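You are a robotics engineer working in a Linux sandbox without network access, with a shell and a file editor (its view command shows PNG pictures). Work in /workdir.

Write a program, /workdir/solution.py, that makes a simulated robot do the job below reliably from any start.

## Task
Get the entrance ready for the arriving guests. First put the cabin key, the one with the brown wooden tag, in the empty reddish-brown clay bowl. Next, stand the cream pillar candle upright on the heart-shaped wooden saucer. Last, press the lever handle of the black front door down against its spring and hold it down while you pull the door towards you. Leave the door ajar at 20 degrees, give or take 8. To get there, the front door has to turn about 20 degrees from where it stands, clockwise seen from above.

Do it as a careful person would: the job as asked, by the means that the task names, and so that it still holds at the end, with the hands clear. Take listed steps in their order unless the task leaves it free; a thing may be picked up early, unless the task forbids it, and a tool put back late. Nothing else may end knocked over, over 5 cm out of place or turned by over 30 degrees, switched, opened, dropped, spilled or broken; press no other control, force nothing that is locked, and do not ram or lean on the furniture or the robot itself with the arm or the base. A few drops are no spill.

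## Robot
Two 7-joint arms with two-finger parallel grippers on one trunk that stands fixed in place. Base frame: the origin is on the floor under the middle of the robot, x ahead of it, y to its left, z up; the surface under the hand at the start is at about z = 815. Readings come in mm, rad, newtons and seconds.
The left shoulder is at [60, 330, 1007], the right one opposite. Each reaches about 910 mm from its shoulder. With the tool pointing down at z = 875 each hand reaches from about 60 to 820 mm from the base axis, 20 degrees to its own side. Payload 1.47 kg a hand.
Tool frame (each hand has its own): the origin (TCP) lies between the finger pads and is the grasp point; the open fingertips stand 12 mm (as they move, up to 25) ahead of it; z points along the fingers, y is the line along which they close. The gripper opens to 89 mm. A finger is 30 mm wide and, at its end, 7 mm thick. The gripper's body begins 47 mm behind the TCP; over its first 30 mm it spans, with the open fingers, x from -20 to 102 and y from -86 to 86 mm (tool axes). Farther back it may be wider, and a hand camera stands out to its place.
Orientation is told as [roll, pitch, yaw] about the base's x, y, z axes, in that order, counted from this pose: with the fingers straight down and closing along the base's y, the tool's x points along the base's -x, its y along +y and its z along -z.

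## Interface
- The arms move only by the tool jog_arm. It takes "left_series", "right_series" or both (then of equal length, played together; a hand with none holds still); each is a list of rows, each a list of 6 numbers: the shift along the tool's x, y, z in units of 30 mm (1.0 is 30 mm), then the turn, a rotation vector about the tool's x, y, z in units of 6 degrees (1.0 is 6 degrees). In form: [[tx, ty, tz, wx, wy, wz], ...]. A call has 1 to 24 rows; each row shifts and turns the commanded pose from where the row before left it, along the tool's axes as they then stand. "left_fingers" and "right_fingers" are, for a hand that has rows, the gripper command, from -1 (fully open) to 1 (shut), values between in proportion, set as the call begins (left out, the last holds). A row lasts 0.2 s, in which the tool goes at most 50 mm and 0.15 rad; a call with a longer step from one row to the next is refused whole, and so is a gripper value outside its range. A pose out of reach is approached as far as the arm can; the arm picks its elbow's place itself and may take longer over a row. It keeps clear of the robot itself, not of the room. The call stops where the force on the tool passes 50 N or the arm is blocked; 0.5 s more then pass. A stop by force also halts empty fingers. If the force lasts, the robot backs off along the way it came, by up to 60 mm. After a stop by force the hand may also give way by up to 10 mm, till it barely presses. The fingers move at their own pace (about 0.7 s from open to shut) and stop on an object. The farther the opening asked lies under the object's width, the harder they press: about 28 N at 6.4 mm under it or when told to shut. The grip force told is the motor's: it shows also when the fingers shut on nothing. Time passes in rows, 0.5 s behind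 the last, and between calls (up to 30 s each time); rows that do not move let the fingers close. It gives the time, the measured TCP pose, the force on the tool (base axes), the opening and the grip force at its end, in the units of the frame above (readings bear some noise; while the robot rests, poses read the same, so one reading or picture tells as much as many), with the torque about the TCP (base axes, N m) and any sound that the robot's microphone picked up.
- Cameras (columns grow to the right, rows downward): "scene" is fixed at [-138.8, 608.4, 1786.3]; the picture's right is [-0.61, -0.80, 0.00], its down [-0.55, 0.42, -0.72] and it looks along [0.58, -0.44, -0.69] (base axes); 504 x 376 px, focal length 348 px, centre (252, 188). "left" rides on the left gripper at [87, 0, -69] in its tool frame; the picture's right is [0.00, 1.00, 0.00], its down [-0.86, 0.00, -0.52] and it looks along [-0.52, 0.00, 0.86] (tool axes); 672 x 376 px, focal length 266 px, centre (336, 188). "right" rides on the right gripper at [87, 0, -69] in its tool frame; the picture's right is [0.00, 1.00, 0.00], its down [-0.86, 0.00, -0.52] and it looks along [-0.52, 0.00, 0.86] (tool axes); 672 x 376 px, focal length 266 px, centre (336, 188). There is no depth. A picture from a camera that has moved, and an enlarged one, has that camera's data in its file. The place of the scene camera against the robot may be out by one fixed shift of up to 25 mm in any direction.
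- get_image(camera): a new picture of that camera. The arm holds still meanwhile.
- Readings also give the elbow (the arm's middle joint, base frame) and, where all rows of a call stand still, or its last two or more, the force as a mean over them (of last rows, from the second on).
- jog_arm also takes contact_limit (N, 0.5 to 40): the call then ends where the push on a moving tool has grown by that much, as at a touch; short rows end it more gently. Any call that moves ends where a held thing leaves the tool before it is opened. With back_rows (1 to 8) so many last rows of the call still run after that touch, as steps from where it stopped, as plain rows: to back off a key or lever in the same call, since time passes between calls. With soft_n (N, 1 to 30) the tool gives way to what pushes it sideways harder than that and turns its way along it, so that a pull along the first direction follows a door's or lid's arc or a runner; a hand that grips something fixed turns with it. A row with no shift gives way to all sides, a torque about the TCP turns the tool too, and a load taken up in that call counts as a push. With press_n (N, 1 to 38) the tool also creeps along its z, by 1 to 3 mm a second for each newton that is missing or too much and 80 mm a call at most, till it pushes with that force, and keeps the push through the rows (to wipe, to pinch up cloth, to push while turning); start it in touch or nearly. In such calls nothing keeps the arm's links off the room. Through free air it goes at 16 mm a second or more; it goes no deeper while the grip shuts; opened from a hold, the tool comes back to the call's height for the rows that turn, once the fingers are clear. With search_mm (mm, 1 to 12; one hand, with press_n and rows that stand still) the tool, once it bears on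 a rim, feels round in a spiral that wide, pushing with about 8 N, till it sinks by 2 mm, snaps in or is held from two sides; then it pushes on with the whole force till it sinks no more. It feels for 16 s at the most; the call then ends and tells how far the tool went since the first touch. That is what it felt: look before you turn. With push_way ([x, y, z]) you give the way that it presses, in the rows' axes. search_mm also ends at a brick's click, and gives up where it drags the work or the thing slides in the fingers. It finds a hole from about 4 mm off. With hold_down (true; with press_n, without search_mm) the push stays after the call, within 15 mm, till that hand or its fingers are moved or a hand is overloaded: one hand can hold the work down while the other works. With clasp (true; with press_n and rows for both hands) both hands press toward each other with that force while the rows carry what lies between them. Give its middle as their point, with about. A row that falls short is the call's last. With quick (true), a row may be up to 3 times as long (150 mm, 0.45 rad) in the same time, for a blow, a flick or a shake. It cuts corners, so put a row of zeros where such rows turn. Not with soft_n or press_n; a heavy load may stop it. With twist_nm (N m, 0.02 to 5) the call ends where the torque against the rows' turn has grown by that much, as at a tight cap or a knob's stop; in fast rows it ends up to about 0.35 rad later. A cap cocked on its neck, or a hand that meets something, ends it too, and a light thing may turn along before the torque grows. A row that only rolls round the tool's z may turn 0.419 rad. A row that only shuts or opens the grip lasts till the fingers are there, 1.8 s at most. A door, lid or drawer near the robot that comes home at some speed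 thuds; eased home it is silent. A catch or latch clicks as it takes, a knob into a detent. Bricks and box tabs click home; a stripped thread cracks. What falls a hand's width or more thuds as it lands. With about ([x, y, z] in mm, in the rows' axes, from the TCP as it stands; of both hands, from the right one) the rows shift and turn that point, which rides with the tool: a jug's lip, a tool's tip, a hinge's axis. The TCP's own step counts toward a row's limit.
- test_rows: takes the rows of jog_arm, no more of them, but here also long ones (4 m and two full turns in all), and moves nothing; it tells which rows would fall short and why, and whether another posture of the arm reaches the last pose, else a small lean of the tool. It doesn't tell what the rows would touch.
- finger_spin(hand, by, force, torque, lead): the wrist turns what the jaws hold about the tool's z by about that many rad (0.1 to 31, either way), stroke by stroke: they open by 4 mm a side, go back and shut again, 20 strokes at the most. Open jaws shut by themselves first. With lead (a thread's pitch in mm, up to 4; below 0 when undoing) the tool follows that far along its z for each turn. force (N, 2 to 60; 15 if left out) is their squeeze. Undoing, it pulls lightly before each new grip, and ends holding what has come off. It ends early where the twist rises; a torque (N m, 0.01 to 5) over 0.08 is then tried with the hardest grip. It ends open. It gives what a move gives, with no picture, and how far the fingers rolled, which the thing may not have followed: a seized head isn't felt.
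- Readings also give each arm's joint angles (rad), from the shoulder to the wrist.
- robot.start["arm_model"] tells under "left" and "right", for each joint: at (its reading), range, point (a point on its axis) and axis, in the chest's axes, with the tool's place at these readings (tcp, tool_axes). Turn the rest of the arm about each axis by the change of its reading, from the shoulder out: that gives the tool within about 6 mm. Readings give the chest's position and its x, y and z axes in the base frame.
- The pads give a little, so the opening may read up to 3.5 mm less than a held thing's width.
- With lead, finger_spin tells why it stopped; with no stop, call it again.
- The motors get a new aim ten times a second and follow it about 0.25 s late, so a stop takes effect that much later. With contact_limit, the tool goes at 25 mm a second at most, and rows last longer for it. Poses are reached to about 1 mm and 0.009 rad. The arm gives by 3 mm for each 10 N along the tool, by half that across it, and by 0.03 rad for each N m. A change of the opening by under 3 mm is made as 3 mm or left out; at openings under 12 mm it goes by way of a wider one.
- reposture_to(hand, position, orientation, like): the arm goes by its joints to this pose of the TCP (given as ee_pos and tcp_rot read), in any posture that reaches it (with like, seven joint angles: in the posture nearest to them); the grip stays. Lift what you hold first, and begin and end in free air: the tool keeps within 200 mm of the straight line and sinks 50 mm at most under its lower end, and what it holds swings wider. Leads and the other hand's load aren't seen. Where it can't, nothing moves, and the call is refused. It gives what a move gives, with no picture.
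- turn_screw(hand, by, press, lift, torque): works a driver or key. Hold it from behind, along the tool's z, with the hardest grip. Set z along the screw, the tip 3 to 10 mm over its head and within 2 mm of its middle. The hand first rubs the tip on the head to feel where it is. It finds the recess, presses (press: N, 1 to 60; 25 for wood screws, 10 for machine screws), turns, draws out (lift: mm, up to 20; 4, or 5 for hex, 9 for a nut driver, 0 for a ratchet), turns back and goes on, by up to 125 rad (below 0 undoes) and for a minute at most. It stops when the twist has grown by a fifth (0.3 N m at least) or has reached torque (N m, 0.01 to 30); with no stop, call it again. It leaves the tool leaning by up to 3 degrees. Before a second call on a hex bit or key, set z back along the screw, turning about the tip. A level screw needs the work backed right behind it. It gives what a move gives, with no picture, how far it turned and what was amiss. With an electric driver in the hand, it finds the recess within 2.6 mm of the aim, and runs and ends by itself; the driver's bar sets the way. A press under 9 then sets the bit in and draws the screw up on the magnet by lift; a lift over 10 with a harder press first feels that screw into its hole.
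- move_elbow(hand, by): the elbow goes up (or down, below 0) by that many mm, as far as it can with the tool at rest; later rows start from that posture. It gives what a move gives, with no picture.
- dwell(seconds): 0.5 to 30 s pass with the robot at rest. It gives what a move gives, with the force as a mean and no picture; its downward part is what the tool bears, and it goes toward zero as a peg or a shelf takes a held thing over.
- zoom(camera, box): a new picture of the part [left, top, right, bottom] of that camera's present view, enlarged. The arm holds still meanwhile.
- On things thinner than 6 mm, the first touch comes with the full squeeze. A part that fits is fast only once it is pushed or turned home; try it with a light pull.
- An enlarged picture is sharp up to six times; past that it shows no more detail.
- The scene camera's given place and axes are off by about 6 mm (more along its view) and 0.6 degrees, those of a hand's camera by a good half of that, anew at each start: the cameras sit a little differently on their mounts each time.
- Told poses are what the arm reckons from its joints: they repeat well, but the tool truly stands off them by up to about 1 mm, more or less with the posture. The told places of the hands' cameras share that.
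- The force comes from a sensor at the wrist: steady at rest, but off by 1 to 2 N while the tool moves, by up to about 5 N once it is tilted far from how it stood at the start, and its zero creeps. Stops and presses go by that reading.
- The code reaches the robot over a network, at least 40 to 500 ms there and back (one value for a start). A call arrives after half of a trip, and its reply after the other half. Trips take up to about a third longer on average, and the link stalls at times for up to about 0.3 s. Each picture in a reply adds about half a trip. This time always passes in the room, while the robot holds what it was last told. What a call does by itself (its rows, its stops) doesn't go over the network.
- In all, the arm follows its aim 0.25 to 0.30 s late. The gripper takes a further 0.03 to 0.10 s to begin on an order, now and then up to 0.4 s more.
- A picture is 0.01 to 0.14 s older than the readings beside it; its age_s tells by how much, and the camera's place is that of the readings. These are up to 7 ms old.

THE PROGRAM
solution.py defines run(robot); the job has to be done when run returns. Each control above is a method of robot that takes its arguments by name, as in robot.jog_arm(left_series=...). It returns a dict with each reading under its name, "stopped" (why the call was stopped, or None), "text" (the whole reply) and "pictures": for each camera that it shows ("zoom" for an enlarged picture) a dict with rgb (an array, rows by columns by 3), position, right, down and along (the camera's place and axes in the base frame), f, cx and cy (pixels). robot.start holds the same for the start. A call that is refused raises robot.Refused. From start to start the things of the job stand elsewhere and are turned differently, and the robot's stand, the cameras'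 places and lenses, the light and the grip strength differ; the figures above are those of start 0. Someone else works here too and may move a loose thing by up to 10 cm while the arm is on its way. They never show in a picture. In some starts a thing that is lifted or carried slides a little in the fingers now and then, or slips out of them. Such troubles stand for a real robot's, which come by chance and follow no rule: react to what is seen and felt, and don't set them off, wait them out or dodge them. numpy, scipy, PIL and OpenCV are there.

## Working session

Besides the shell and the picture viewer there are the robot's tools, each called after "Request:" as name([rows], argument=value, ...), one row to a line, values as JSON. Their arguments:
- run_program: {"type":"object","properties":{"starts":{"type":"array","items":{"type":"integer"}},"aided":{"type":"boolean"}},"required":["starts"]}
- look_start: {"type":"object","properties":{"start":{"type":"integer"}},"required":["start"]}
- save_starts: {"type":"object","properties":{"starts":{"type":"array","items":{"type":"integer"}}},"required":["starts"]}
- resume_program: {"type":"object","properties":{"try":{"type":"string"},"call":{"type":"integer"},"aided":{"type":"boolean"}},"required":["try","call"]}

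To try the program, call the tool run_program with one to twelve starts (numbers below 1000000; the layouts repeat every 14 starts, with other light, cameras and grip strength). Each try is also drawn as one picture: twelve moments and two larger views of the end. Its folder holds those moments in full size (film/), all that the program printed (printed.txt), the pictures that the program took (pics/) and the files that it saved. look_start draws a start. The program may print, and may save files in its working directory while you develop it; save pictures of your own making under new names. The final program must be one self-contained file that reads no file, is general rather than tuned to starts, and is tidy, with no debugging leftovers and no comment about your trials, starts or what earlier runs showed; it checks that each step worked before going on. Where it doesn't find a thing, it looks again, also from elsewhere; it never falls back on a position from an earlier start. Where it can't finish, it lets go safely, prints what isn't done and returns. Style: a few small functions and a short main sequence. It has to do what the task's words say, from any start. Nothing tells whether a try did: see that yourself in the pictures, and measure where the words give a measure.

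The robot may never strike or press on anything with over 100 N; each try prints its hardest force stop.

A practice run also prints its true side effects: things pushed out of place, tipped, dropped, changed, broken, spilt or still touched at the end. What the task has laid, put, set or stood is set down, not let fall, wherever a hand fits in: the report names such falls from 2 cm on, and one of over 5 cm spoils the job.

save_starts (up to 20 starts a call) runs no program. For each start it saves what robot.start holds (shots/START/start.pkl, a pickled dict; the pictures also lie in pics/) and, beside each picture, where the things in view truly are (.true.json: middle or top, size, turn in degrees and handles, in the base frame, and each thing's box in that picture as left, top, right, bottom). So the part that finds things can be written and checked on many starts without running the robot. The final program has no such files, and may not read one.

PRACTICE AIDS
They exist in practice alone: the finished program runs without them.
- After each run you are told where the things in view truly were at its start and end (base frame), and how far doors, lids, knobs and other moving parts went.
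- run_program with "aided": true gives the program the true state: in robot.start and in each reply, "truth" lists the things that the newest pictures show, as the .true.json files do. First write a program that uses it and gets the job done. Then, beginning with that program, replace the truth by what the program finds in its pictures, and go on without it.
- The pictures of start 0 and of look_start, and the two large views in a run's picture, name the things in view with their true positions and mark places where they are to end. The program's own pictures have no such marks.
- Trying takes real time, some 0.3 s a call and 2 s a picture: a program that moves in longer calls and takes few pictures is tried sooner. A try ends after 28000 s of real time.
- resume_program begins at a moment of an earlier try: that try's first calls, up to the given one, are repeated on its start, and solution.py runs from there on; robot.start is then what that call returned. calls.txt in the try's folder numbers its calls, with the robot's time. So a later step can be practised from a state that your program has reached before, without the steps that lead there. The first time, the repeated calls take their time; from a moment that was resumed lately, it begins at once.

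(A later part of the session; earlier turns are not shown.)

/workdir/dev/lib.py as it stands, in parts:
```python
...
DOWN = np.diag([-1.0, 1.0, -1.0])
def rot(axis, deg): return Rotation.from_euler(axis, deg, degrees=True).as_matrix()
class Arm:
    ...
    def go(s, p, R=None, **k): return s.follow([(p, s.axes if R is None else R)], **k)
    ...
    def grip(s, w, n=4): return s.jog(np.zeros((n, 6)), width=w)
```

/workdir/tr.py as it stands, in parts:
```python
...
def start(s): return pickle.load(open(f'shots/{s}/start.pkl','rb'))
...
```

Request:
run_program(starts=[0], aided=true)

```text
start 0: the program ran to its end; ended at 71 s after 28 calls; force stops 0; side effects: none; picture: runs/004_start0/film.png
truly, at the start (base frame, mm): cabin key middle [367.0, -211.0, 822.0], turned -39.0 degrees; clay bowl top [389.0, -350.0, 819.0], turned 90.0 degrees; pillar candle middle [498.0, -136.0, 865.0], turned 104.0 degrees; heart saucer middle [394.0, -50.0, 821.0], turned 90.0 degrees; front door middle [722.0, 700.0, 999.0], turned to 0.0 degrees (shut 0.0, open 100.0); red wine bottle middle [620.0, -120.0, 1450.0], turned -94.0 degrees; red wine bottle middle [620.0, -30.0, 1450.0], turned -94.0 degrees; red wine bottle middle [620.0, -210.0, 1450.0], turned -102.0 degrees; red wine bottle middle [620.0, -300.0, 1450.0], turned -96.0 degrees; wax firelighter middle [505.0, -295.0, 829.0], turned -89.0 degrees; clay bowl middle [389.0, -350.0, 843.0], turned 90.0 degrees; wax firelighter middle [539.0, -295.0, 829.0], turned -91.0 degrees; wax firelighter middle [504.0, -340.0, 829.0], turned -91.0 degrees; wax firelighter middle [575.0, -294.0, 829.0], turned -92.0 degrees; wax firelighter middle [540.0, -339.0, 829.0], turned -89.0 degrees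; firelighter tin middle [539.0, -340.0, 830.0], turned -90.0 degrees
truly, at the end (base frame, mm): cabin key middle [367.0, -211.0, 822.0], turned -39.0 degrees; clay bowl top [389.0, -350.0, 819.0], turned 90.0 degrees; pillar candle middle [498.0, -136.0, 865.0], turned 104.0 degrees; heart saucer middle [394.0, -50.0, 821.0], turned 90.0 degrees; front door middle [722.0, 700.0, 999.0], turned to 0.0 degrees (shut 0.0, open 100.0); clay bowl middle [389.0, -350.0, 843.0], turned 90.0 degrees; wax firelighter middle [505.0, -295.0, 829.0], turned -89.0 degrees; wax firelighter middle [539.0, -295.0, 829.0], turned -91.0 degrees; wax firelighter middle [504.0, -340.0, 829.0], turned -91.0 degrees; wax firelighter middle [540.0, -339.0, 829.0], turned -89.0 degrees; wax firelighter middle [575.0, -294.0, 829.0], turned -92.0 degrees; firelighter tin middle [539.0, -340.0, 830.0], turned -90.0 degrees; wax firelighter middle [505.0, -384.0, 829.0], turned -89.0 degrees; wax firelighter middle [575.0, -338.0, 829.0], turned -94.0 degrees; wax firelighter middle [540.0, -384.0, 829.0], turned -89.0 degrees; wax firelighter middle [575.0, -384.0, 829.0], turned -92.0 degrees
truly, parts that move: front door turns from 0 (shut) to 100 (open) degrees: 0 at the start, 0 to 0 on the way, 0 at the end
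0.   -0.    3.13] F [ 0.3 -0.4  0. ] T [0.05 0.05 0.  ] w 88.7 0.0 q [ 0.64  0.06 -0.23  2.04  0.02  1.05  0.41] None
32.2 right [ 498.1 -136.3  899.9] [-0.   -0.    3.14] F [ 0.2 -0.1 -0.1] T [0.02 0.04 0.  ] w 88.7 0.1 q [ 0.63  0.11 -0.22  2.12  0.03  0.92  0.4 ] stopped in row 3 (right hand): the force on the tool changed by as much as was asked; the commanded pose now lies on the row's line, as far along as the tool got
33.6 right [ 498.3 -136.1  900.1] [-0.   -0.    3.14] F [ 0.2 -0.2  0. ] T [0.03 0.04 0.  ] w 88.7 0.2 q [ 0.63  0.11 -0.22  2.11  0.03  0.92  0.4 ] None
(array([ 498., -136.,  865.]), 104.0, 0, [815.0, 915.0])
34.7 right [ 498.  -136.1  944.4] [-0.   -0.    3.14] F [-0.1 -0.3  0. ] T [ 0.04 -0.01  0.  ] w 88.7 0.0 q [ 0.62  0.05 -0.21  2.05  0.02  1.04  0.41] None
36.3 right [ 399.2 -199.8 1000. ] [-0.    0.    3.14] F [ 0.4 -0.2  0.3] T [0.02 0.08 0.  ] w 88.7 0.0 q [ 0.59 -0.39 -0.19  2.32 -0.08  1.2   0.44] None
40.1 right [ 401.4 -199.3  940.8] [ 0.   -0.    3.14] F [ 0.3 -0.1  0. ] T [0.01 0.05 0.  ] w 88.7 0.1 q [ 0.58 -0.33 -0.2   2.44 -0.07  1.02  0.43] None
43.1 right [ 399.7 -200.4 1000.5] [-0.   -0.    3.14] F [ 0.4 -0.3 -0.3] T [ 0.06  0.07 -0.01] w 88.7 0.0 q [ 0.57 -0.39 -0.18  2.32 -0.07  1.2   0.43] None
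46.9 right [ 399.7 -200.3  939.4] [ 0.   -0.    3.14] F [ 0.4 -0.4  0.4] T [ 0.05  0.07 -0.01] w 88.7 0.1 q [ 0.6  -0.33 -0.22  2.45 -0.08  1.02  0.44] None
50.0 right [ 399.8 -200.  1000.2] [-0.   -0.    3.14] F [ 0.3 -0.4  0.2] T [0.06 0.06 0.  ] w 88.7 0.1 q [ 0.59 -0.39 -0.2   2.32 -0.08  1.2   0.44] None
53.8 right [ 400.2 -199.9  939.4] [ 0.   -0.    3.14] F [ 0.1 -0.3  0.5] T [0.05 0.03 0.  ] w 88.7 0.1 q [ 0.58 -0.33 -0.2   2.45 -0.08  1.02  0.43] None
56.9 right [ 399.5 -200.  1000.3] [-0.   -0.    3.14] F [ 0.4 -0.1  0.2] T [0.   0.07 0.  ] w 88.7 0.0 q [ 0.58 -0.39 -0.18  2.32 -0.07  1.2   0.43] None
60.7 right [ 399.5 -200.1  938.8] [ 0.   -0.    3.14] F [0.1 0.1 0.3] T [-0.02  0.02 -0.01] w 88.7 0.1 q [ 0.56 -0.33 -0.19  2.45 -0.07  1.02  0.43] None
63.7 right [ 399.5 -200.1 1000.3] [-0.   -0.    3.14] F [-0.1 -0.1  0.3] T [ 0.01 -0.02 -0.01] w 88.7 0.0 q [ 0.6  -0.39 -0.21  2.32 -0.08  1.21  0.44] None
67.6 right [ 399.8 -200.3  939.5] [ 0.   -0.    3.14] F [ 0.2 -0.1 -0.1] T [0.01 0.04 0.  ] w 88.7 0.1 q [ 0.59 -0.33 -0.21  2.45 -0.08  1.02  0.43] None
70.6 right [ 399.6 -199.9  999.8] [-0.   -0.    3.14] F [ 0.3 -0.5  0.3] T [0.07 0.05 0.  ] w 88.7 0.1 q [ 0.58 -0.39 -0.19  2.32 -0.07  1.2   0.44] None
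```

```bash
cd /workdir; cat runs/004_start0/printed.txt | sed 's/q \[.*\] //' | cut -c1-150
```

```text
2.4 right [ 497.9 -136.8  944.9] [-0.  0.  0.] F [0.3 0.3 0.2] T [-0.06  0.05  0.  ] w 88.7 0.2 None
5.2 right [ 498.9 -136.   899.8] [-0.  0.  0.] F [-0.4 -0.1  1.4] T [-0.01  0.02  0.01] w 88.7 0.1 stopped in row 3 (right hand): the force on the too
6.7 right [ 498.2 -135.5  900. ] [-0.  0.  0.] F [ 0.4 -0.1  0.3] T [0.02 0.07 0.  ] w 88.7 0.1 None
(array([ 498., -136.,  865.]), 104.0, 0, [815.0, 915.0])
7.7 right [ 498.2 -136.7  945.4] [ 0. -0.  0.] F [0.2 0.  0.2] T [0.   0.03 0.  ] w 88.7 0.1 None
10.6 right [ 498.7 -135.1  899.9] [ 0.01 -0.01  0.  ] F [-0.3 -0.2  0.7] T [ 0.   -0.01 -0.01] w 88.7 0.0 stopped in row 3 (right hand): the force on 
12.2 right [ 498.3 -135.7  899.9] [0. 0. 0.] F [0.3 0.1 0.3] T [-0.01  0.04  0.  ] w 88.7 0.1 None
(array([ 498., -136.,  865.]), 104.0, 0, [815.0, 915.0])
15.4 right [ 498.2 -135.4  945.7] [ 0.01  0.   -1.58] F [0.  0.  0.3] T [0. 0. 0.] w 88.7 0.0 None
18.8 right [ 498.3 -135.4  900.1] [ 0.01  0.   -1.57] F [ 0.1 -0.1  0.3] T [0.01 0.02 0.  ] w 88.7 0.1 stopped in row 14 (right hand): the force on th
20.3 right [ 498.4 -135.4  900.1] [ 0.01  0.   -1.57] F [ 0.2 -0.1  0.3] T [0.02 0.03 0.  ] w 88.7 0.0 None
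(array([ 498., -136.,  865.]), 104.0, 0, [815.0, 915.0])
21.3 right [ 497.5 -136.2  945.3] [-0.    0.   -1.56] F [-0.1  0.  -0.1] T [0.01 0.   0.01] w 88.7 0.0 None
24.8 right [ 498.2 -136.   900. ] [ 0.01  0.   -1.56] F [-0.6 -0.1  1.1] T [-0.02 -0.01  0.01] w 88.7 0.0 stopped in row 14 (right hand): the force on
26.2 right [ 497.4 -136.5  900. ] [ 0.   -0.   -1.56] F [0.3 0.1 0.1] T [-0.02  0.05  0.  ] w 88.7 0.0 None
(array([ 498., -136.,  865.]), 104.0, 0, [815.0, 915.0])
29.4 right [ 498.5 -136.   945.5] [-0.   -0.    3.13] F [ 0.3 -0.4  0. ] T [0.05 0.05 0.  ] w 88.7 0.0 None
32.2 right [ 498.1 -136.3  899.9] [-0.   -0.    3.14] F [ 0.2 -0.1 -0.1] T [0.02 0.04 0.  ] w 88.7 0.1 stopped in row 3 (right hand): the force on the
33.6 right [ 498.3 -136.1  900.1] [-0.   -0.    3.14] F [ 0.2 -0.2  0. ] T [0.03 0.04 0.  ] w 88.7 0.2 None
(array([ 498., -136.,  865.]), 104.0, 0, [815.0, 915.0])
34.7 right [ 498.  -136.1  944.4] [-0.   -0.    3.14] F [-0.1 -0.3  0. ] T [ 0.04 -0.01  0.  ] w 88.7 0.0 None
36.3 right [ 399.2 -199.8 1000. ] [-0.    0.    3.14] F [ 0.4 -0.2  0.3] T [0.02 0.08 0.  ] w 88.7 0.0 None
40.1 right [ 401.4 -199.3  940.8] [ 0.   -0.    3.14] F [ 0.3 -0.1  0. ] T [0.01 0.05 0.  ] w 88.7 0.1 None
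43.1 right [ 399.7 -200.4 1000.5] [-0.   -0.    3.14] F [ 0.4 -0.3 -0.3] T [ 0.06  0.07 -0.01] w 88.7 0.0 None
46.9 right [ 399.7 -200.3  939.4] [ 0.   -0.    3.14] F [ 0.4 -0.4  0.4] T [ 0.05  0.07 -0.01] w 88.7 0.1 None
50.0 right [ 399.8 -200.  1000.2] [-0.   -0.    3.14] F [ 0.3 -0.4  0.2] T [0.06 0.06 0.  ] w 88.7 0.1 None
53.8 right [ 400.2 -199.9  939.4] [ 0.   -0.    3.14] F [ 0.1 -0.3  0.5] T [0.05 0.03 0.  ] w 88.7 0.1 None
56.9 right [ 399.5 -200.  1000.3] [-0.   -0.    3.14] F [ 0.4 -0.1  0.2] T [0.   0.07 0.  ] w 88.7 0.0 None
60.7 right [ 399.5 -200.1  938.8] [ 0.   -0.    3.14] F [0.1 0.1 0.3] T [-0.02  0.02 -0.01] w 88.7 0.1 None
63.7 right [ 399.5 -200.1 1000.3] [-0.   -0.    3.14] F [-0.1 -0.1  0.3] T [ 0.01 -0.02 -0.01] w 88.7 0.0 None
67.6 right [ 399.8 -200.3  939.5] [ 0.   -0.    3.14] F [ 0.2 -0.1 -0.1] T [0.01 0.04 0.  ] w 88.7 0.1 None
70.6 right [ 399.6 -199.9  999.8] [-0.   -0.    3.14] F [ 0.3 -0.5  0.3] T [0.07 0.05 0.  ] w 88.7 0.1 None
```

```bash
cd /workdir; cat > dev/ex3.py <<'E'
def T(tr,n):
    for t in tr:
        if t['name']==n: return np.array(t.get('centre',t.get('top'))),t['yaw'],t.get('tilt'),t.get('foot_top_z')
def run(robot):
    A=Arm(robot,'right'); tr=robot.start['truth']
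    c=T(tr,'pillar candle')[0]*[1,1,0]
    for w,dx,dy in((0,0,0),(0,0,22),(89,10,0),(89,20,0),(89,-30,0),(89,0,8),(74,0,0)):
        print('probe',w,dx,dy)
        A.go(c+[dx,dy,990],DOWN,width=w); A.grip(w); A.go(c+[dx,dy,865],contact_limit=2); A.go(c+[dx,dy,990])
    print(T(A.last['truth'],'pillar candle'))
    p=np.array([403,-245,1000.])
    for yaw in (0,10,21,35,50,0,-120,-240,-325,-339,-355,-370):
        print(yaw); A.go(p,rot('z',yaw)@DOWN)
E
cat dev/lib.py dev/ex3.py > solution.py
```

```text
(no output)
```

Request:
run_program(starts=[0], aided=true)

```text
start 0: the program ran to its end; ended at 76 s after 40 calls; force stops 0; side effects: none; picture: runs/005_start0/film.png
truly, at the start (base frame, mm): cabin key middle [367.0, -211.0, 822.0], turned -39.0 degrees; clay bowl top [389.0, -350.0, 819.0], turned 90.0 degrees; pillar candle middle [498.0, -136.0, 865.0], turned 104.0 degrees; heart saucer middle [394.0, -50.0, 821.0], turned 90.0 degrees; front door middle [722.0, 700.0, 999.0], turned to 0.0 degrees (shut 0.0, open 100.0); red wine bottle middle [620.0, -120.0, 1450.0], turned -94.0 degrees; red wine bottle middle [620.0, -30.0, 1450.0], turned -94.0 degrees; red wine bottle middle [620.0, -210.0, 1450.0], turned -102.0 degrees; red wine bottle middle [620.0, -300.0, 1450.0], turned -96.0 degrees; wax firelighter middle [505.0, -295.0, 829.0], turned -89.0 degrees; clay bowl middle [389.0, -350.0, 843.0], turned 90.0 degrees; wax firelighter middle [539.0, -295.0, 829.0], turned -91.0 degrees; wax firelighter middle [504.0, -340.0, 829.0], turned -91.0 degrees; wax firelighter middle [575.0, -294.0, 829.0], turned -92.0 degrees; wax firelighter middle [540.0, -339.0, 829.0], turned -89.0 degrees; firelighter tin middle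 [539.0, -340.0, 830.0], turned -90.0 degrees
truly, at the end (base frame, mm): cabin key middle [367.0, -211.0, 822.0], turned -39.0 degrees; clay bowl top [389.0, -350.0, 819.0], turned 90.0 degrees; pillar candle middle [499.0, -136.0, 865.0], turned 104.0 degrees; heart saucer middle [394.0, -50.0, 821.0], turned 90.0 degrees; front door middle [722.0, 700.0, 999.0], turned to 0.0 degrees (shut 0.0, open 100.0); clay bowl middle [389.0, -350.0, 843.0], turned 90.0 degrees; wax firelighter middle [505.0, -295.0, 829.0], turned -89.0 degrees; wax firelighter middle [504.0, -340.0, 829.0], turned -91.0 degrees; wax firelighter middle [539.0, -295.0, 829.0], turned -91.0 degrees; wax firelighter middle [540.0, -339.0, 829.0], turned -89.0 degrees; wax firelighter middle [505.0, -384.0, 829.0], turned -89.0 degrees; firelighter tin middle [539.0, -340.0, 830.0], turned -90.0 degrees; wax firelighter middle [575.0, -294.0, 829.0], turned -92.0 degrees; wax firelighter middle [540.0, -384.0, 829.0], turned -89.0 degrees; wax firelighter middle [575.0, -338.0, 829.0], turned -94.0 degrees; wax firelighter middle [575.0, -384.0, 829.0], turned -92.0 degrees
truly, parts that move: front door turns from 0 (shut) to 100 (open) degrees: 0 at the start, 0 to 0 on the way, 0 at the end
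 -0.3  0. ] T [0.04 0.02 0.  ] w 74.0 0.0 q [ 0.51  0.02 -0.09  1.95  0.    1.18 -2.72] None
51.5 right [ 498.3 -135.5  899.9] [-0.  0. -0.] F [ 0.3 -0.2  0.4] T [ 0.03  0.05 -0.01] w 74.0 0.0 q [ 0.49  0.11 -0.08  2.11  0.01  0.92 -2.73] stopped in row 4 (right hand): the force on the tool changed by as much as was asked; the commanded pose now lies on the row's line, as far along as the tool got
52.7 right [ 497.3 -136.2  990.4] [ 0.   -0.    0.01] F [-0.1  0.1  0. ] T [-0.01  0.    0.  ] w 74.0 0.0 q [ 0.48  0.01 -0.07  1.96  0.    1.17 -2.73] None
(array([ 499., -136.,  865.]), 104.0, 0, [815.0, 915.0])
0
54.3 right [ 402.1 -244.6  999.7] [ 0.  0. -0.] F [ 0.1 -0.1 -0.1] T [0.01 0.03 0.  ] w 74.0 0.0 q [ 0.41 -0.42 -0.14  2.35 -0.06  1.21 -2.84] None
10
55.3 right [ 403.7 -244.6 1000.8] [-0.    0.01  0.17] F [0.3 0.  0.4] T [0.   0.04 0.  ] w 74.0 0.1 q [ 0.44 -0.41 -0.17  2.34 -0.07  1.22 -3.  ] None
21
56.3 right [ 402.4 -245.1  998.8] [-0.01  0.    0.36] F [0.6 0.3 0.4] T [-0.04  0.1   0.01] w 74.0 0.1 q [ 0.79 -0.47 -0.47  2.35 -0.23  1.23 -3.06] None
35
57.6 right [ 403.6 -245.3 1000.9] [ 0.   -0.    0.61] F [0.3 0.1 0. ] T [-0.01  0.04  0.  ] w 74.0 0.1 q [ 1.28 -0.67 -0.83  2.32 -0.49  1.34 -3.06] None
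50
58.8 right [ 403.2 -245.3  999.7] [ 0.   -0.    0.87] F [ 0.  -0.2  0.3] T [0.02 0.   0.  ] w 74.0 0.1 q [ 1.63 -0.99 -0.98  2.29 -0.76  1.56 -3.06] None
0
61.0 right [ 403.2 -245.  1000.1] [-0.01 -0.   -0.  ] F [ 0.4  0.1 -0.2] T [-0.01  0.07  0.  ] w 74.0 0.0 q [ 1.5  -0.85 -0.94  2.3  -0.66  1.46 -2.29] None
-120
65.2 right [ 402.6 -244.5  999.7] [ 0.   0.  -2.1] F [ 0.4 -0.2  0.1] T [0.03 0.06 0.  ] w 74.0 0.1 q [ 1.02 -0.54 -0.65  2.34 -0.33  1.26 -0.5 ] None
-240
69.5 right [ 403.2 -245.3  999.2] [0.  0.  2.1] F [ 0.3  0.  -0.1] T [-0.01  0.06  0.  ] w 74.0 0.0 q [ 0.58 -0.44 -0.29  2.35 -0.13  1.21  1.41] None
-325
72.7 right [ 402.8 -245.4 1001. ] [ 0.   -0.    0.61] F [ 0.4 -0.3  0.5] T [0.05 0.07 0.  ] w 74.0 0.0 q [ 0.34 -0.42 -0.09  2.35 -0.04  1.21  2.81] None
-339
73.7 right [ 403.  -244.7 1000.5] [ 0.   -0.    0.37] F [ 0.1 -0.2  0. ] T [0.03 0.03 0.  ] w 74.0 0.1 q [ 0.29 -0.42 -0.04  2.35 -0.02  1.21  3.03] None
-355
74.9 right [ 403.  -244.7  999.5] [-0.    0.01  0.08] F [ 0.3 -0.2  0.1] T [0.02 0.05 0.  ] w 74.0 0.2 q [-0.4  -0.49  0.55  2.34  0.26  1.25  3.06] None
-370
76.1 right [ 402.8 -245.   999.8] [ 0.    0.   -0.18] F [ 0.4  0.1 -0.1] T [-0.03  0.06  0.  ] w 74.0 0.1 q [-0.86 -0.72  0.87  2.32  0.54  1.37  3.06] None
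```

```bash
cd /workdir; head -36 runs/005_start0/printed.txt | awk 'NR%5==1||NR%5==4' | sed 's/q \[.*\] //' | cut -c1-130
```

```text
probe 0 0 0
5.2 right [ 498.2 -135.9  970.5] [0. 0. 0.] F [-0.2 -0.2  1.2] T [-0.02  0.04  0.  ] w 0.0 22.2 stopped in row 1 (right hand): the
probe 0 0 22
11.3 right [ 498.1 -113.6  938.9] [-0.    0.01  0.  ] F [ 0.3 -0.2  0.9] T [ 0.    0.08 -0.01] w 0.0 22.7 stopped in row 2 (right 
probe 89 10 0
19.2 right [ 506.3 -131.7  899.7] [-0.    0.01  0.01] F [ 0.1 -0.2  0.4] T [0.03 0.02 0.  ] w 88.7 0.0 stopped in row 4 (right han
probe 89 20 0
27.2 right [ 514.6 -136.3  899.6] [-0.01  0.02  0.02] F [-0.6 -0.1  0.6] T [-0.02  0.    0.01] w 88.7 0.0 stopped in row 4 (right 
probe 89 -30 0
35.4 right [ 477.4 -136.5  896.5] [-0.01  0.03  0.01] F [0.4 0.  0.3] T [0.   0.06 0.  ] w 88.7 0.1 stopped in row 4 (right hand):
probe 89 0 8
43.4 right [ 497.8 -128.4  899.9] [-0.  0. -0.] F [-0.2 -0.6  0.6] T [ 0.06  0.04 -0.02] w 88.7 0.1 stopped in row 4 (right hand):
probe 74 0 0
51.5 right [ 498.3 -135.5  899.9] [-0.  0. -0.] F [ 0.3 -0.2  0.4] T [ 0.03  0.05 -0.01] w 74.0 0.0 stopped in row 4 (right hand):
(array([ 499., -136.,  865.]), 104.0, 0, [815.0, 915.0])
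```

```bash
cd /workdir
sed -n 6,31p runs/005_start0/printed.txt | sed 's/T \[.*\] w/w/' | cut -c1-150
```

```text
probe 0 0 22
6.8 right [ 498.3 -113.8  990.5] [-0.01  0.    0.  ] F [ 0.4 -0.2 -0.2] w 0.0 22.1 q [ 0.65  0.05 -0.2   1.91  0.01  1.19 -2.69] None
8.2 right [ 497.9 -113.6  990.5] [-0.  0.  0.] F [ 0.  -0.4  0.1] w 0.0 22.5 q [ 0.65  0.05 -0.2   1.91  0.01  1.18 -2.69] None
11.3 right [ 498.1 -113.6  938.9] [-0.    0.01  0.  ] F [ 0.3 -0.2  0.9] w 0.0 22.7 q [ 0.64  0.1  -0.19  2.01  0.02  1.04 -2.7 ] stopped in row 2 (ri
12.3 right [ 497.9 -114.2  989.5] [-0.  0.  0.] F [ 0.2  0.2 -0.1] w 0.0 22.6 q [ 0.64  0.05 -0.18  1.92  0.01  1.18 -2.69] None
probe 89 10 0
13.3 right [ 499.1 -119.4  989.1] [-0.    0.01  0.02] F [0.2 0.2 0.2] w 88.7 0.2 q [ 0.62  0.05 -0.18  1.92  0.01  1.18 -2.72] stopped in row 1 (right
14.7 right [ 499.2 -119.5  989.1] [-0.    0.01  0.02] F [0.1 0.3 0.1] w 88.7 0.0 q [ 0.62  0.05 -0.18  1.92  0.01  1.18 -2.72] None
19.2 right [ 506.3 -131.7  899.7] [-0.    0.01  0.01] F [ 0.1 -0.2  0.4] w 88.7 0.0 q [ 0.59  0.14 -0.18  2.07  0.03  0.94 -2.76] stopped in row 4 (ri
20.5 right [ 504.2 -137.1  984.2] [-0.01  0.02  0.02] F [0.5 0.  0.1] w 88.7 0.1 q [ 0.58  0.06 -0.17  1.92  0.01  1.19 -2.75] None
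probe 89 20 0
21.4 right [ 506.9 -136.5  983.9] [-0.01  0.02  0.01] F [ 0.2 -0.5  0.2] w 88.7 0.2 q [ 0.57  0.06 -0.17  1.91  0.01  1.19 -2.76] stopped in row 1 (ri
22.8 right [ 506.8 -136.6  983.9] [-0.01  0.02  0.02] F [-0.1 -0.5  0.2] w 88.7 0.0 q [ 0.57  0.06 -0.17  1.92  0.01  1.19 -2.76] None
27.2 right [ 514.6 -136.3  899.6] [-0.01  0.02  0.02] F [-0.6 -0.1  0.6] w 88.7 0.0 q [ 0.55  0.17 -0.16  2.03  0.03  0.96 -2.78] stopped in row 4 (ri
28.4 right [ 514.1 -136.8  982.7] [-0.01  0.03  0.02] F [-0.5 -0.3 -1.2] w 88.7 0.1 q [ 0.54  0.1  -0.14  1.87  0.02  1.21 -2.77] None
probe 89 -30 0
29.4 right [ 502.1 -138.4  984.5] [-0.01  0.03  0.01] F [ 0.1 -0.2  0.4] w 88.7 0.0 q [ 0.55  0.05 -0.14  1.92  0.01  1.19 -2.74] stopped in row 2 (ri
30.8 right [ 502.1 -138.4  984.6] [-0.01  0.03  0.01] F [ 0.  -0.2  0.3] w 88.7 0.0 q [ 0.55  0.05 -0.14  1.92  0.01  1.19 -2.74] None
35.4 right [ 477.4 -136.5  896.5] [-0.01  0.03  0.01] F [0.4 0.  0.3] w 88.7 0.1 q [ 0.55  0.07 -0.12  2.16  0.01  0.93 -2.72] stopped in row 4 (right
36.6 right [ 468.  -135.7  990.2] [-0.01  0.03  0.01] F [ 0.4 -0.1  0.1] w 88.7 0.0 q [ 0.55 -0.05 -0.1   2.03 -0.01  1.2  -2.7 ] None
probe 89 0 8
37.4 right [ 498.2 -128.   990.6] [-0.  0. -0.] F [ 0.7 -0.3  0.4] w 88.7 0.1 q [ 0.54  0.03 -0.1   1.94  0.    1.18 -2.71] None
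38.8 right [ 498.  -128.2  989.9] [-0.  0. -0.] F [ 0.5 -0.1  0.2] w 88.7 0.0 q [ 0.54  0.03 -0.1   1.94  0.    1.18 -2.71] None
43.4 right [ 497.8 -128.4  899.9] [-0.  0. -0.] F [-0.2 -0.6  0.6] w 88.7 0.1 q [ 0.52  0.12 -0.09  2.1   0.01  0.93 -2.71] stopped in row 4 (right ha
44.6 right [ 498.4 -128.4  989.4] [-0.  0. -0.] F [-0.1 -0.3 -0.3] w 88.7 0.0 q [ 0.51  0.03 -0.08  1.94  0.    1.18 -2.71] None
probe 74 0 0
```

```bash
cd /workdir; sed -n '12p;17p;22p' runs/005_start0/printed.txt | cut -c150-; ls runs/005_start0/film; python3 -c "
import cv2,numpy as np,glob
fs=sorted(glob.glob('runs/005_start0/film/*'))
cv2.imwrite('/tmp/a.jpg',np.hstack([cv2.resize(cv2.imread(f),None,fx=1.6,fy=1.6,interpolation=2) for f in fs[3:5]]))"
```

```text
stopped in row 1 (right hand): the arm was blocked; the commanded pose is now the measured one
stopped in row 1 (right hand): the arm was blocked (hand on something outside); the commanded pose is now the measured one
stopped in row 2 (right hand): the arm was blocked; the commanded pose is now the measured one
00_0s.png
01_5s.png
02_11s.png
03_19s.png
04_27s.png
05_35s.png
06_43s.png
07_51s.png
08_58s.png
09_65s.png
10_73s.png
11_76s.png
```

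View /tmp/a.jpg

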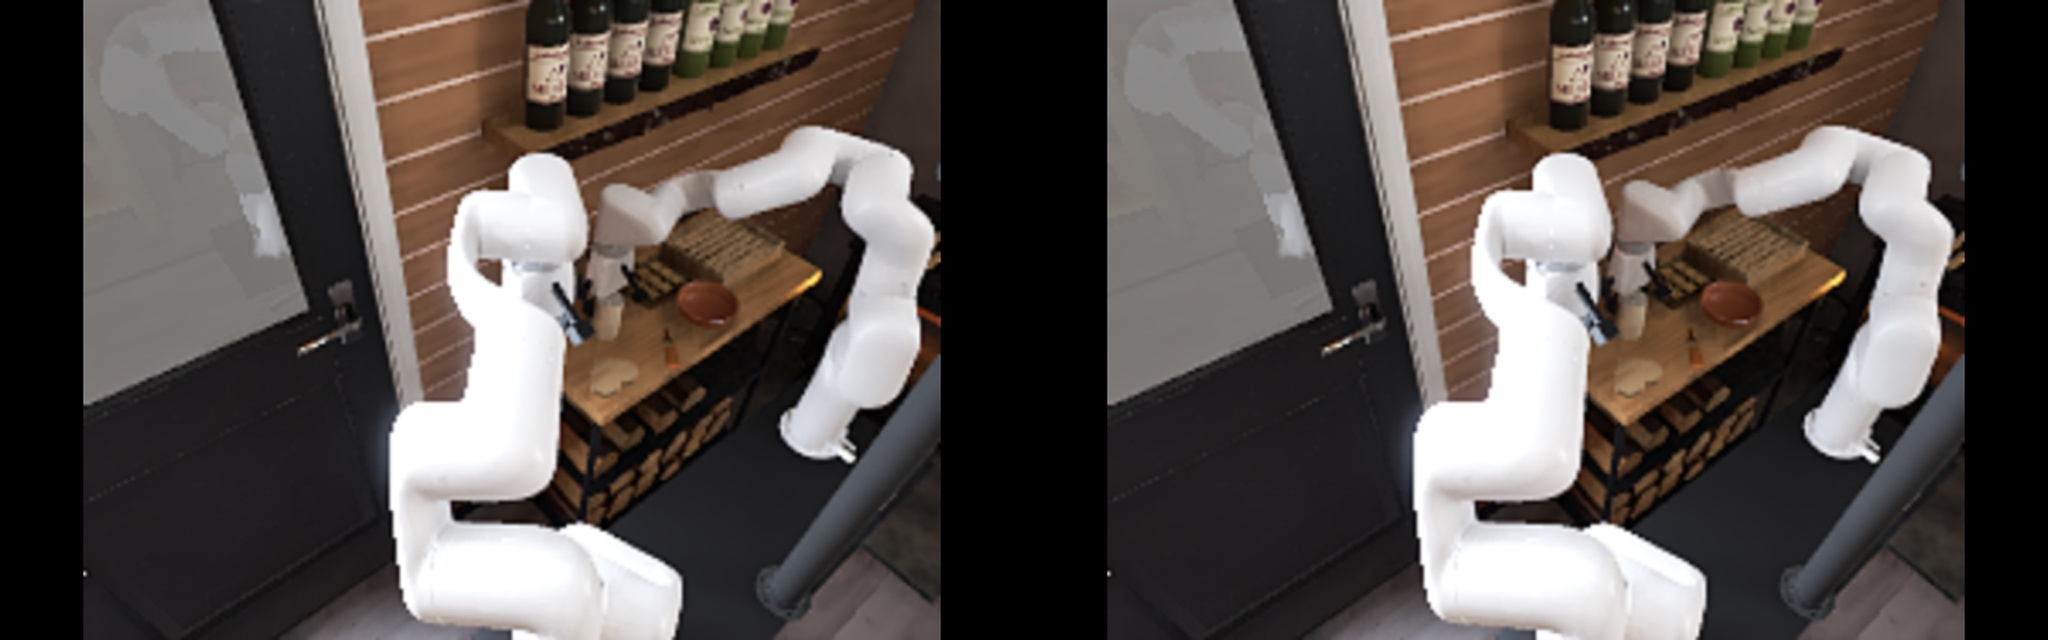

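```bash
cd /workdir
cat > dev/p_head.py <<'E'
"""Key into the bowl, candle onto the saucer, front door ajar.

The right hand works at the table, the left hand at the door, each guided by its own camera.
Lengths are in mm, angles in degrees, places in the base frame.
"""
import itertools
from collections import namedtuple

import cv2
import numpy as np
from scipy.spatial.transform import Rotation

TABLE = 815.0
KEY_LENGTH, TAG_LENGTH, TAG_WIDTH, TAG_HEIGHT = 120.0, 58.0, 28.0, 14.0
BOWL_RADIUS, BOWL_HEIGHT = 68.0, 56.0
CANDLE_RADIUS, CANDLE_HEIGHT, WICK_ROOM = 32.0, 100.0, 132.0
SAUCER_HEIGHT = 12.0

OPEN = 89.0                      # widest opening of the fingers
TAG_OPENING = 44.0
HOVER = TABLE + 150              # open fingers pass over the wick, the wrist under the shelf
SHELF_X = 460.0                  # farther out than this the hand may not rise above HOVER
KEY_TILT = 25.0                  # the key is too long to lie flat in the bowl

UP = np.array([0.0, 0.0, 1.0])
FINGERS_DOWN = np.diag([-1.0, 1.0, -1.0])
Place = namedtuple("Place", "xy yaw")


class Failed(Exception):
    """A step cannot be finished."""


def rot(axis, degrees):
    return Rotation.from_euler(axis, degrees, degrees=True).as_matrix()


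def heading(degrees):
    return rot("z", degrees)[:2, 0]


def at(xy, z):
    return np.array([xy[0], xy[1], z], float)


def distance(a, b):
    return float(np.linalg.norm(np.subtract(a, b)))


def wrap(degrees):
    return (degrees + 180) % 360 - 180


E
cat > dev/p_hand.py <<'E'
# ---------------------------------------------------------------- moving

class Hand:
    """One arm, moved by poses in the base frame."""

    def __init__(self, robot, side):
        self.robot, self.side, self.reply = robot, side, robot.start

    def read(self, name):
        return np.array(self.reply[f"{self.side}_{name}"], float)

    def pose(self):
        turn = Rotation.from_euler("xyz", self.read("tcp_rot")).as_matrix()
        return self.read("ee_pos"), turn @ FINGERS_DOWN

    def picture(self):
        return self.robot.get_image(camera=self.side)["pictures"][self.side]

    def jog(self, rows, opening=None, **options):
        """Play the rows; return why they were stopped, if they were."""
        if opening is not None:
            options[f"{self.side}_fingers"] = float(np.clip(1 - 2 * opening / OPEN, -1, 1))
        for first in range(0, len(rows), 24):
            options[f"{self.side}_series"] = np.array(rows[first:first + 24]).tolist()
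            self.reply = self.robot.jog_arm(**options)
            if self.reply["stopped"]:
                break
        return self.reply["stopped"]

    def follow(self, poses, step=35.0, **options):
        """Go from the first of the poses through the others, at most `step` a row."""
        rows = []
        for (here, axes), (there, new_axes) in zip(poses, poses[1:]):
            turn = Rotation.from_matrix(axes.T @ new_axes).as_rotvec(degrees=True)
            count = int(max(distance(here, there) / step, np.linalg.norm(turn) / 7)) + 1
            for _ in range(count):
                rows.append(np.r_[axes.T @ (there - here) / 30, turn / 6] / count)
                axes = axes @ Rotation.from_rotvec(turn / count, degrees=True).as_matrix()
        return self.jog(rows, **options)

    def move(self, position, axes=None, **options):
        here = self.pose()
        return self.follow([here, (np.array(position, float), here[1] if axes is None else axes)], **options)

    def draw_back(self, length, **options):
        position, axes = self.pose()
        return self.move(position - length * axes[:, 2], step=15, **options)

    def grip(self, opening):
        self.jog(np.zeros((4, 6)), opening=opening)

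    def holds(self, width):
        return abs(self.read("grip_width") - width) < 6 and self.read("gripper_force") > 5


def upright(yaw, lean=0.0):
    """Tool axes with the fingers down, turned by yaw and leaning away from the camera's side."""
    return rot("z", yaw) @ FINGERS_DOWN @ rot("y", lean)


def wrist_yaw(hand):
    """The tool's yaw, unwrapped over the range of the last joint."""
    axes, joints = hand.pose()[1], np.degrees(hand.read("joint angles"))
    rough = joints[0] + joints[2] - joints[6] - 180
    return rough + wrap(np.degrees(np.arctan2(-axes[0, 1], axes[1, 1])) - rough)


def reachable_yaw(hand, xy, yaw):
    """The count of this yaw that the last joint reaches at xy, the nearer one if there are two."""
    out = np.subtract(xy, hand.robot.start["arm_model"][hand.side]["point"][0][:2])
    middle = np.degrees(np.arctan2(out[1], out[0])) - 180
    nearest = wrist_yaw(hand) + wrap(yaw - wrist_yaw(hand))
    return nearest if abs(nearest - middle) < 188 else middle + wrap(yaw - middle)


def travel(hand, goal, yaw, lean=0.0, height=HOVER, **options):
    """Cross the table to the goal, no lower than `height` on the way and clear of the shelf."""
    here, axes = hand.pose()
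    yaws = wrist_yaw(hand), reachable_yaw(hand, goal[:2], yaw)
    leans = np.degrees(np.arcsin(axes[2, 0])), lean
    poses = [(here, axes)]
    if distance(here[:2], goal[:2]) > 15 or abs(yaws[1] - yaws[0]) > 15:
        count = int(max(distance(here, goal) / 30, abs(yaws[1] - yaws[0]) / 6.5)) + 2
        for point, turn, tip in zip(*(np.linspace(*ends, count) for ends in ((here, goal), yaws, leans))):
            ceiling = HOVER + 3 * max(0.0, SHELF_X - point[0]) + 0.5 * np.clip(SHELF_X + 30 - point[0], 0, 40)
            poses.append((at(point, min(max(point[2], height), ceiling)), upright(turn, tip)))
    return hand.follow(poses + [(goal, upright(yaw, lean))] * 2, **options)


E
cat > dev/p_truth.py <<'E'
NAMES = dict(key="cabin key", bowl="clay bowl", candle="pillar candle", saucer="heart saucer")
LOG = []
def true_of(truth, name):
    for t in truth or []:
        if t["name"] == NAMES.get(name, name): return t
def snap(hand, why):
    r = hand.robot.get_image(camera=hand.side)
    LOG.append(dict(why=why, pic=r["pictures"][hand.side], truth=r.get("truth"), pose=hand.pose(), width=float(hand.read("grip_width"))))
    return r.get("truth")
def see(hand, names, why=""):
    truth = snap(hand, why); out = {}
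    for n in names:
        t = true_of(truth, n)
        if t:
            xy = np.array(t.get("centre", t.get("top"))[:2])
            if n == "key": xy = xy - 31 * heading(t["yaw"])
            out[n] = Place(xy, t["yaw"])
    return out
_jog = Hand.jog; _last = {}
def jog(self, rows, opening=None, **o):
    r = _jog(self, rows, opening, **o)
    msg = f"{self.reply['t']:.1f} {self.read('ee_pos').round()} w{self.read('grip_width')} g{self.read('gripper_force')} F{self.read('wrist_force')} {(r or '')[:150]}"
    msg += "".join(" | " + l for l in self.reply["text"].split("\n") if "sound" in l or "hear" in l)
    for n in NAMES:
        t = true_of(self.reply.get("truth"), n)
        if t:
            s = (t.get("centre", t.get("top")), t["yaw"], t.get("tilt"))
            if n in _last and (distance(_last[n][0], s[0]) > 2.5 or _last[n][2] != s[2]): msg += f" <{n} {s}>"
            _last[n] = s
    print(msg); return r
Hand.jog = jog
E
cat > dev/p_aided.py <<'E'
def survey(hand):
    travel(hand, at((370, -180), TABLE + 330), 0, opening=OPEN); return see(hand, NAMES, "survey")
def move_candle(hand, scene, goal=None):
    c = scene["candle"]; to = scene["saucer"].xy if goal is None else goal
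    d = to - c.xy; yaw = np.degrees(np.arctan2(d[1], d[0])) - 180
    for _ in range(3):
        travel(hand, at(c.xy, HOVER), yaw, opening=OPEN); scene.update(see(hand, NAMES, "candle hover"))
        if distance(scene["candle"].xy, c.xy) < 3: break
        c = scene["candle"]
    hand.move(at(c.xy, 904), contact_limit=3); scene.update(see(hand, NAMES, "candle low")); hand.grip(0)
    if not hand.holds(64): hand.grip(OPEN); return False
    hand.move(at(c.xy, 940), step=10); scene.update(see(hand, NAMES, "candle lifted"))
    for _ in range(3):
        to = scene["saucer"].xy if goal is None else goal
        if not hand.holds(64): hand.grip(OPEN); see(hand, NAMES, "candle lost"); return False
        hand.move(at(to, 940), step=20); scene.update(see(hand, NAMES, "candle over"))
        if goal is not None or distance(scene["saucer"].xy, to) < 3: break
    ok = hand.holds(64)
    if ok: hand.move(at(to, 900), contact_limit=4); see(hand, NAMES, "candle down")
    hand.grip(OPEN); hand.move(at(hand.pose()[0], HOVER), step=15); see(hand, NAMES, "candle left"); return ok
def put_key(hand):
    scene = survey(hand); k = scene["key"]
    if distance(k.xy, scene["candle"].xy) < 108:
        move_candle(hand, scene, scene["candle"].xy + ([15, 70] if scene["candle"].xy[0] > 400 else [10, -25])); return False
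    for _ in range(3):
        travel(hand, at(k.xy, HOVER), k.yaw - 180, opening=OPEN); scene.update(see(hand, NAMES, "key hover"))
        if distance(scene["key"].xy, k.xy) < 3: break
        k = scene["key"]
    hand.grip(TAG_OPENING); hand.move(at(k.xy, 880), step=20); hand.move(at(k.xy, 842), contact_limit=3); see(hand, NAMES, "key low"); hand.grip(0)
    if not hand.holds(28): hand.grip(TAG_OPENING); hand.draw_back(100); return False
    hand.move(at(k.xy, 870), step=10); scene.update(see(hand, NAMES, "key lifted"))
    yaw = -90 if wrist_yaw(hand) > -180 else -270
    for _ in range(3):
        b = scene["bowl"].xy; goal = at(b + 26.5 * heading(yaw), 920)
        travel(hand, goal, yaw, KEY_TILT, height=985, step=25); scene.update(see(hand, NAMES, "key over"))
        if not hand.holds(28): return False
        if distance(scene["bowl"].xy, b) < 3: break
    hand.move(at(goal, 856), contact_limit=2); see(hand, NAMES, "key down"); hand.grip(40); hand.draw_back(90); see(hand, NAMES, "key left")
    return True
def run(robot):
    import pickle
    right, left = Hand(robot, "right"), Hand(robot, "left")
    R = rot("z", 35) @ rot("y", -35) @ upright(-90)
    try:
        left.reply = robot.reposture_to(hand="left", position=[400, 330, 1150], orientation=Rotation.from_matrix(R @ FINGERS_DOWN).as_euler("xyz").tolist(), like=[0, -.8, 0, 2.4, 0, 1, 1.9])
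        print(left.reply['t'], left.read("joint angles"), left.reply["stopped"])
        snap(left, "door"); left.move([400, 540, 1150]); snap(left, "door"); left.move([470, 430, 1040]); snap(left, "door")
        for _ in range(4):
            if put_key(right): break
        for _ in range(3):
            if move_candle(right, survey(right)): break
        survey(right)
    finally:
        for e in LOG: e["pic"]["rgb"] = cv2.imencode(".png", e["pic"]["rgb"])[1]
        pickle.dump(LOG, open("log.pkl", "wb"))
E
cat dev/p_head.py dev/p_hand.py dev/p_truth.py dev/p_aided.py > solution.py; df -h /workdir | tail -1
```

```text
/dev/vda        252G  1.4G   80G   2% /
```

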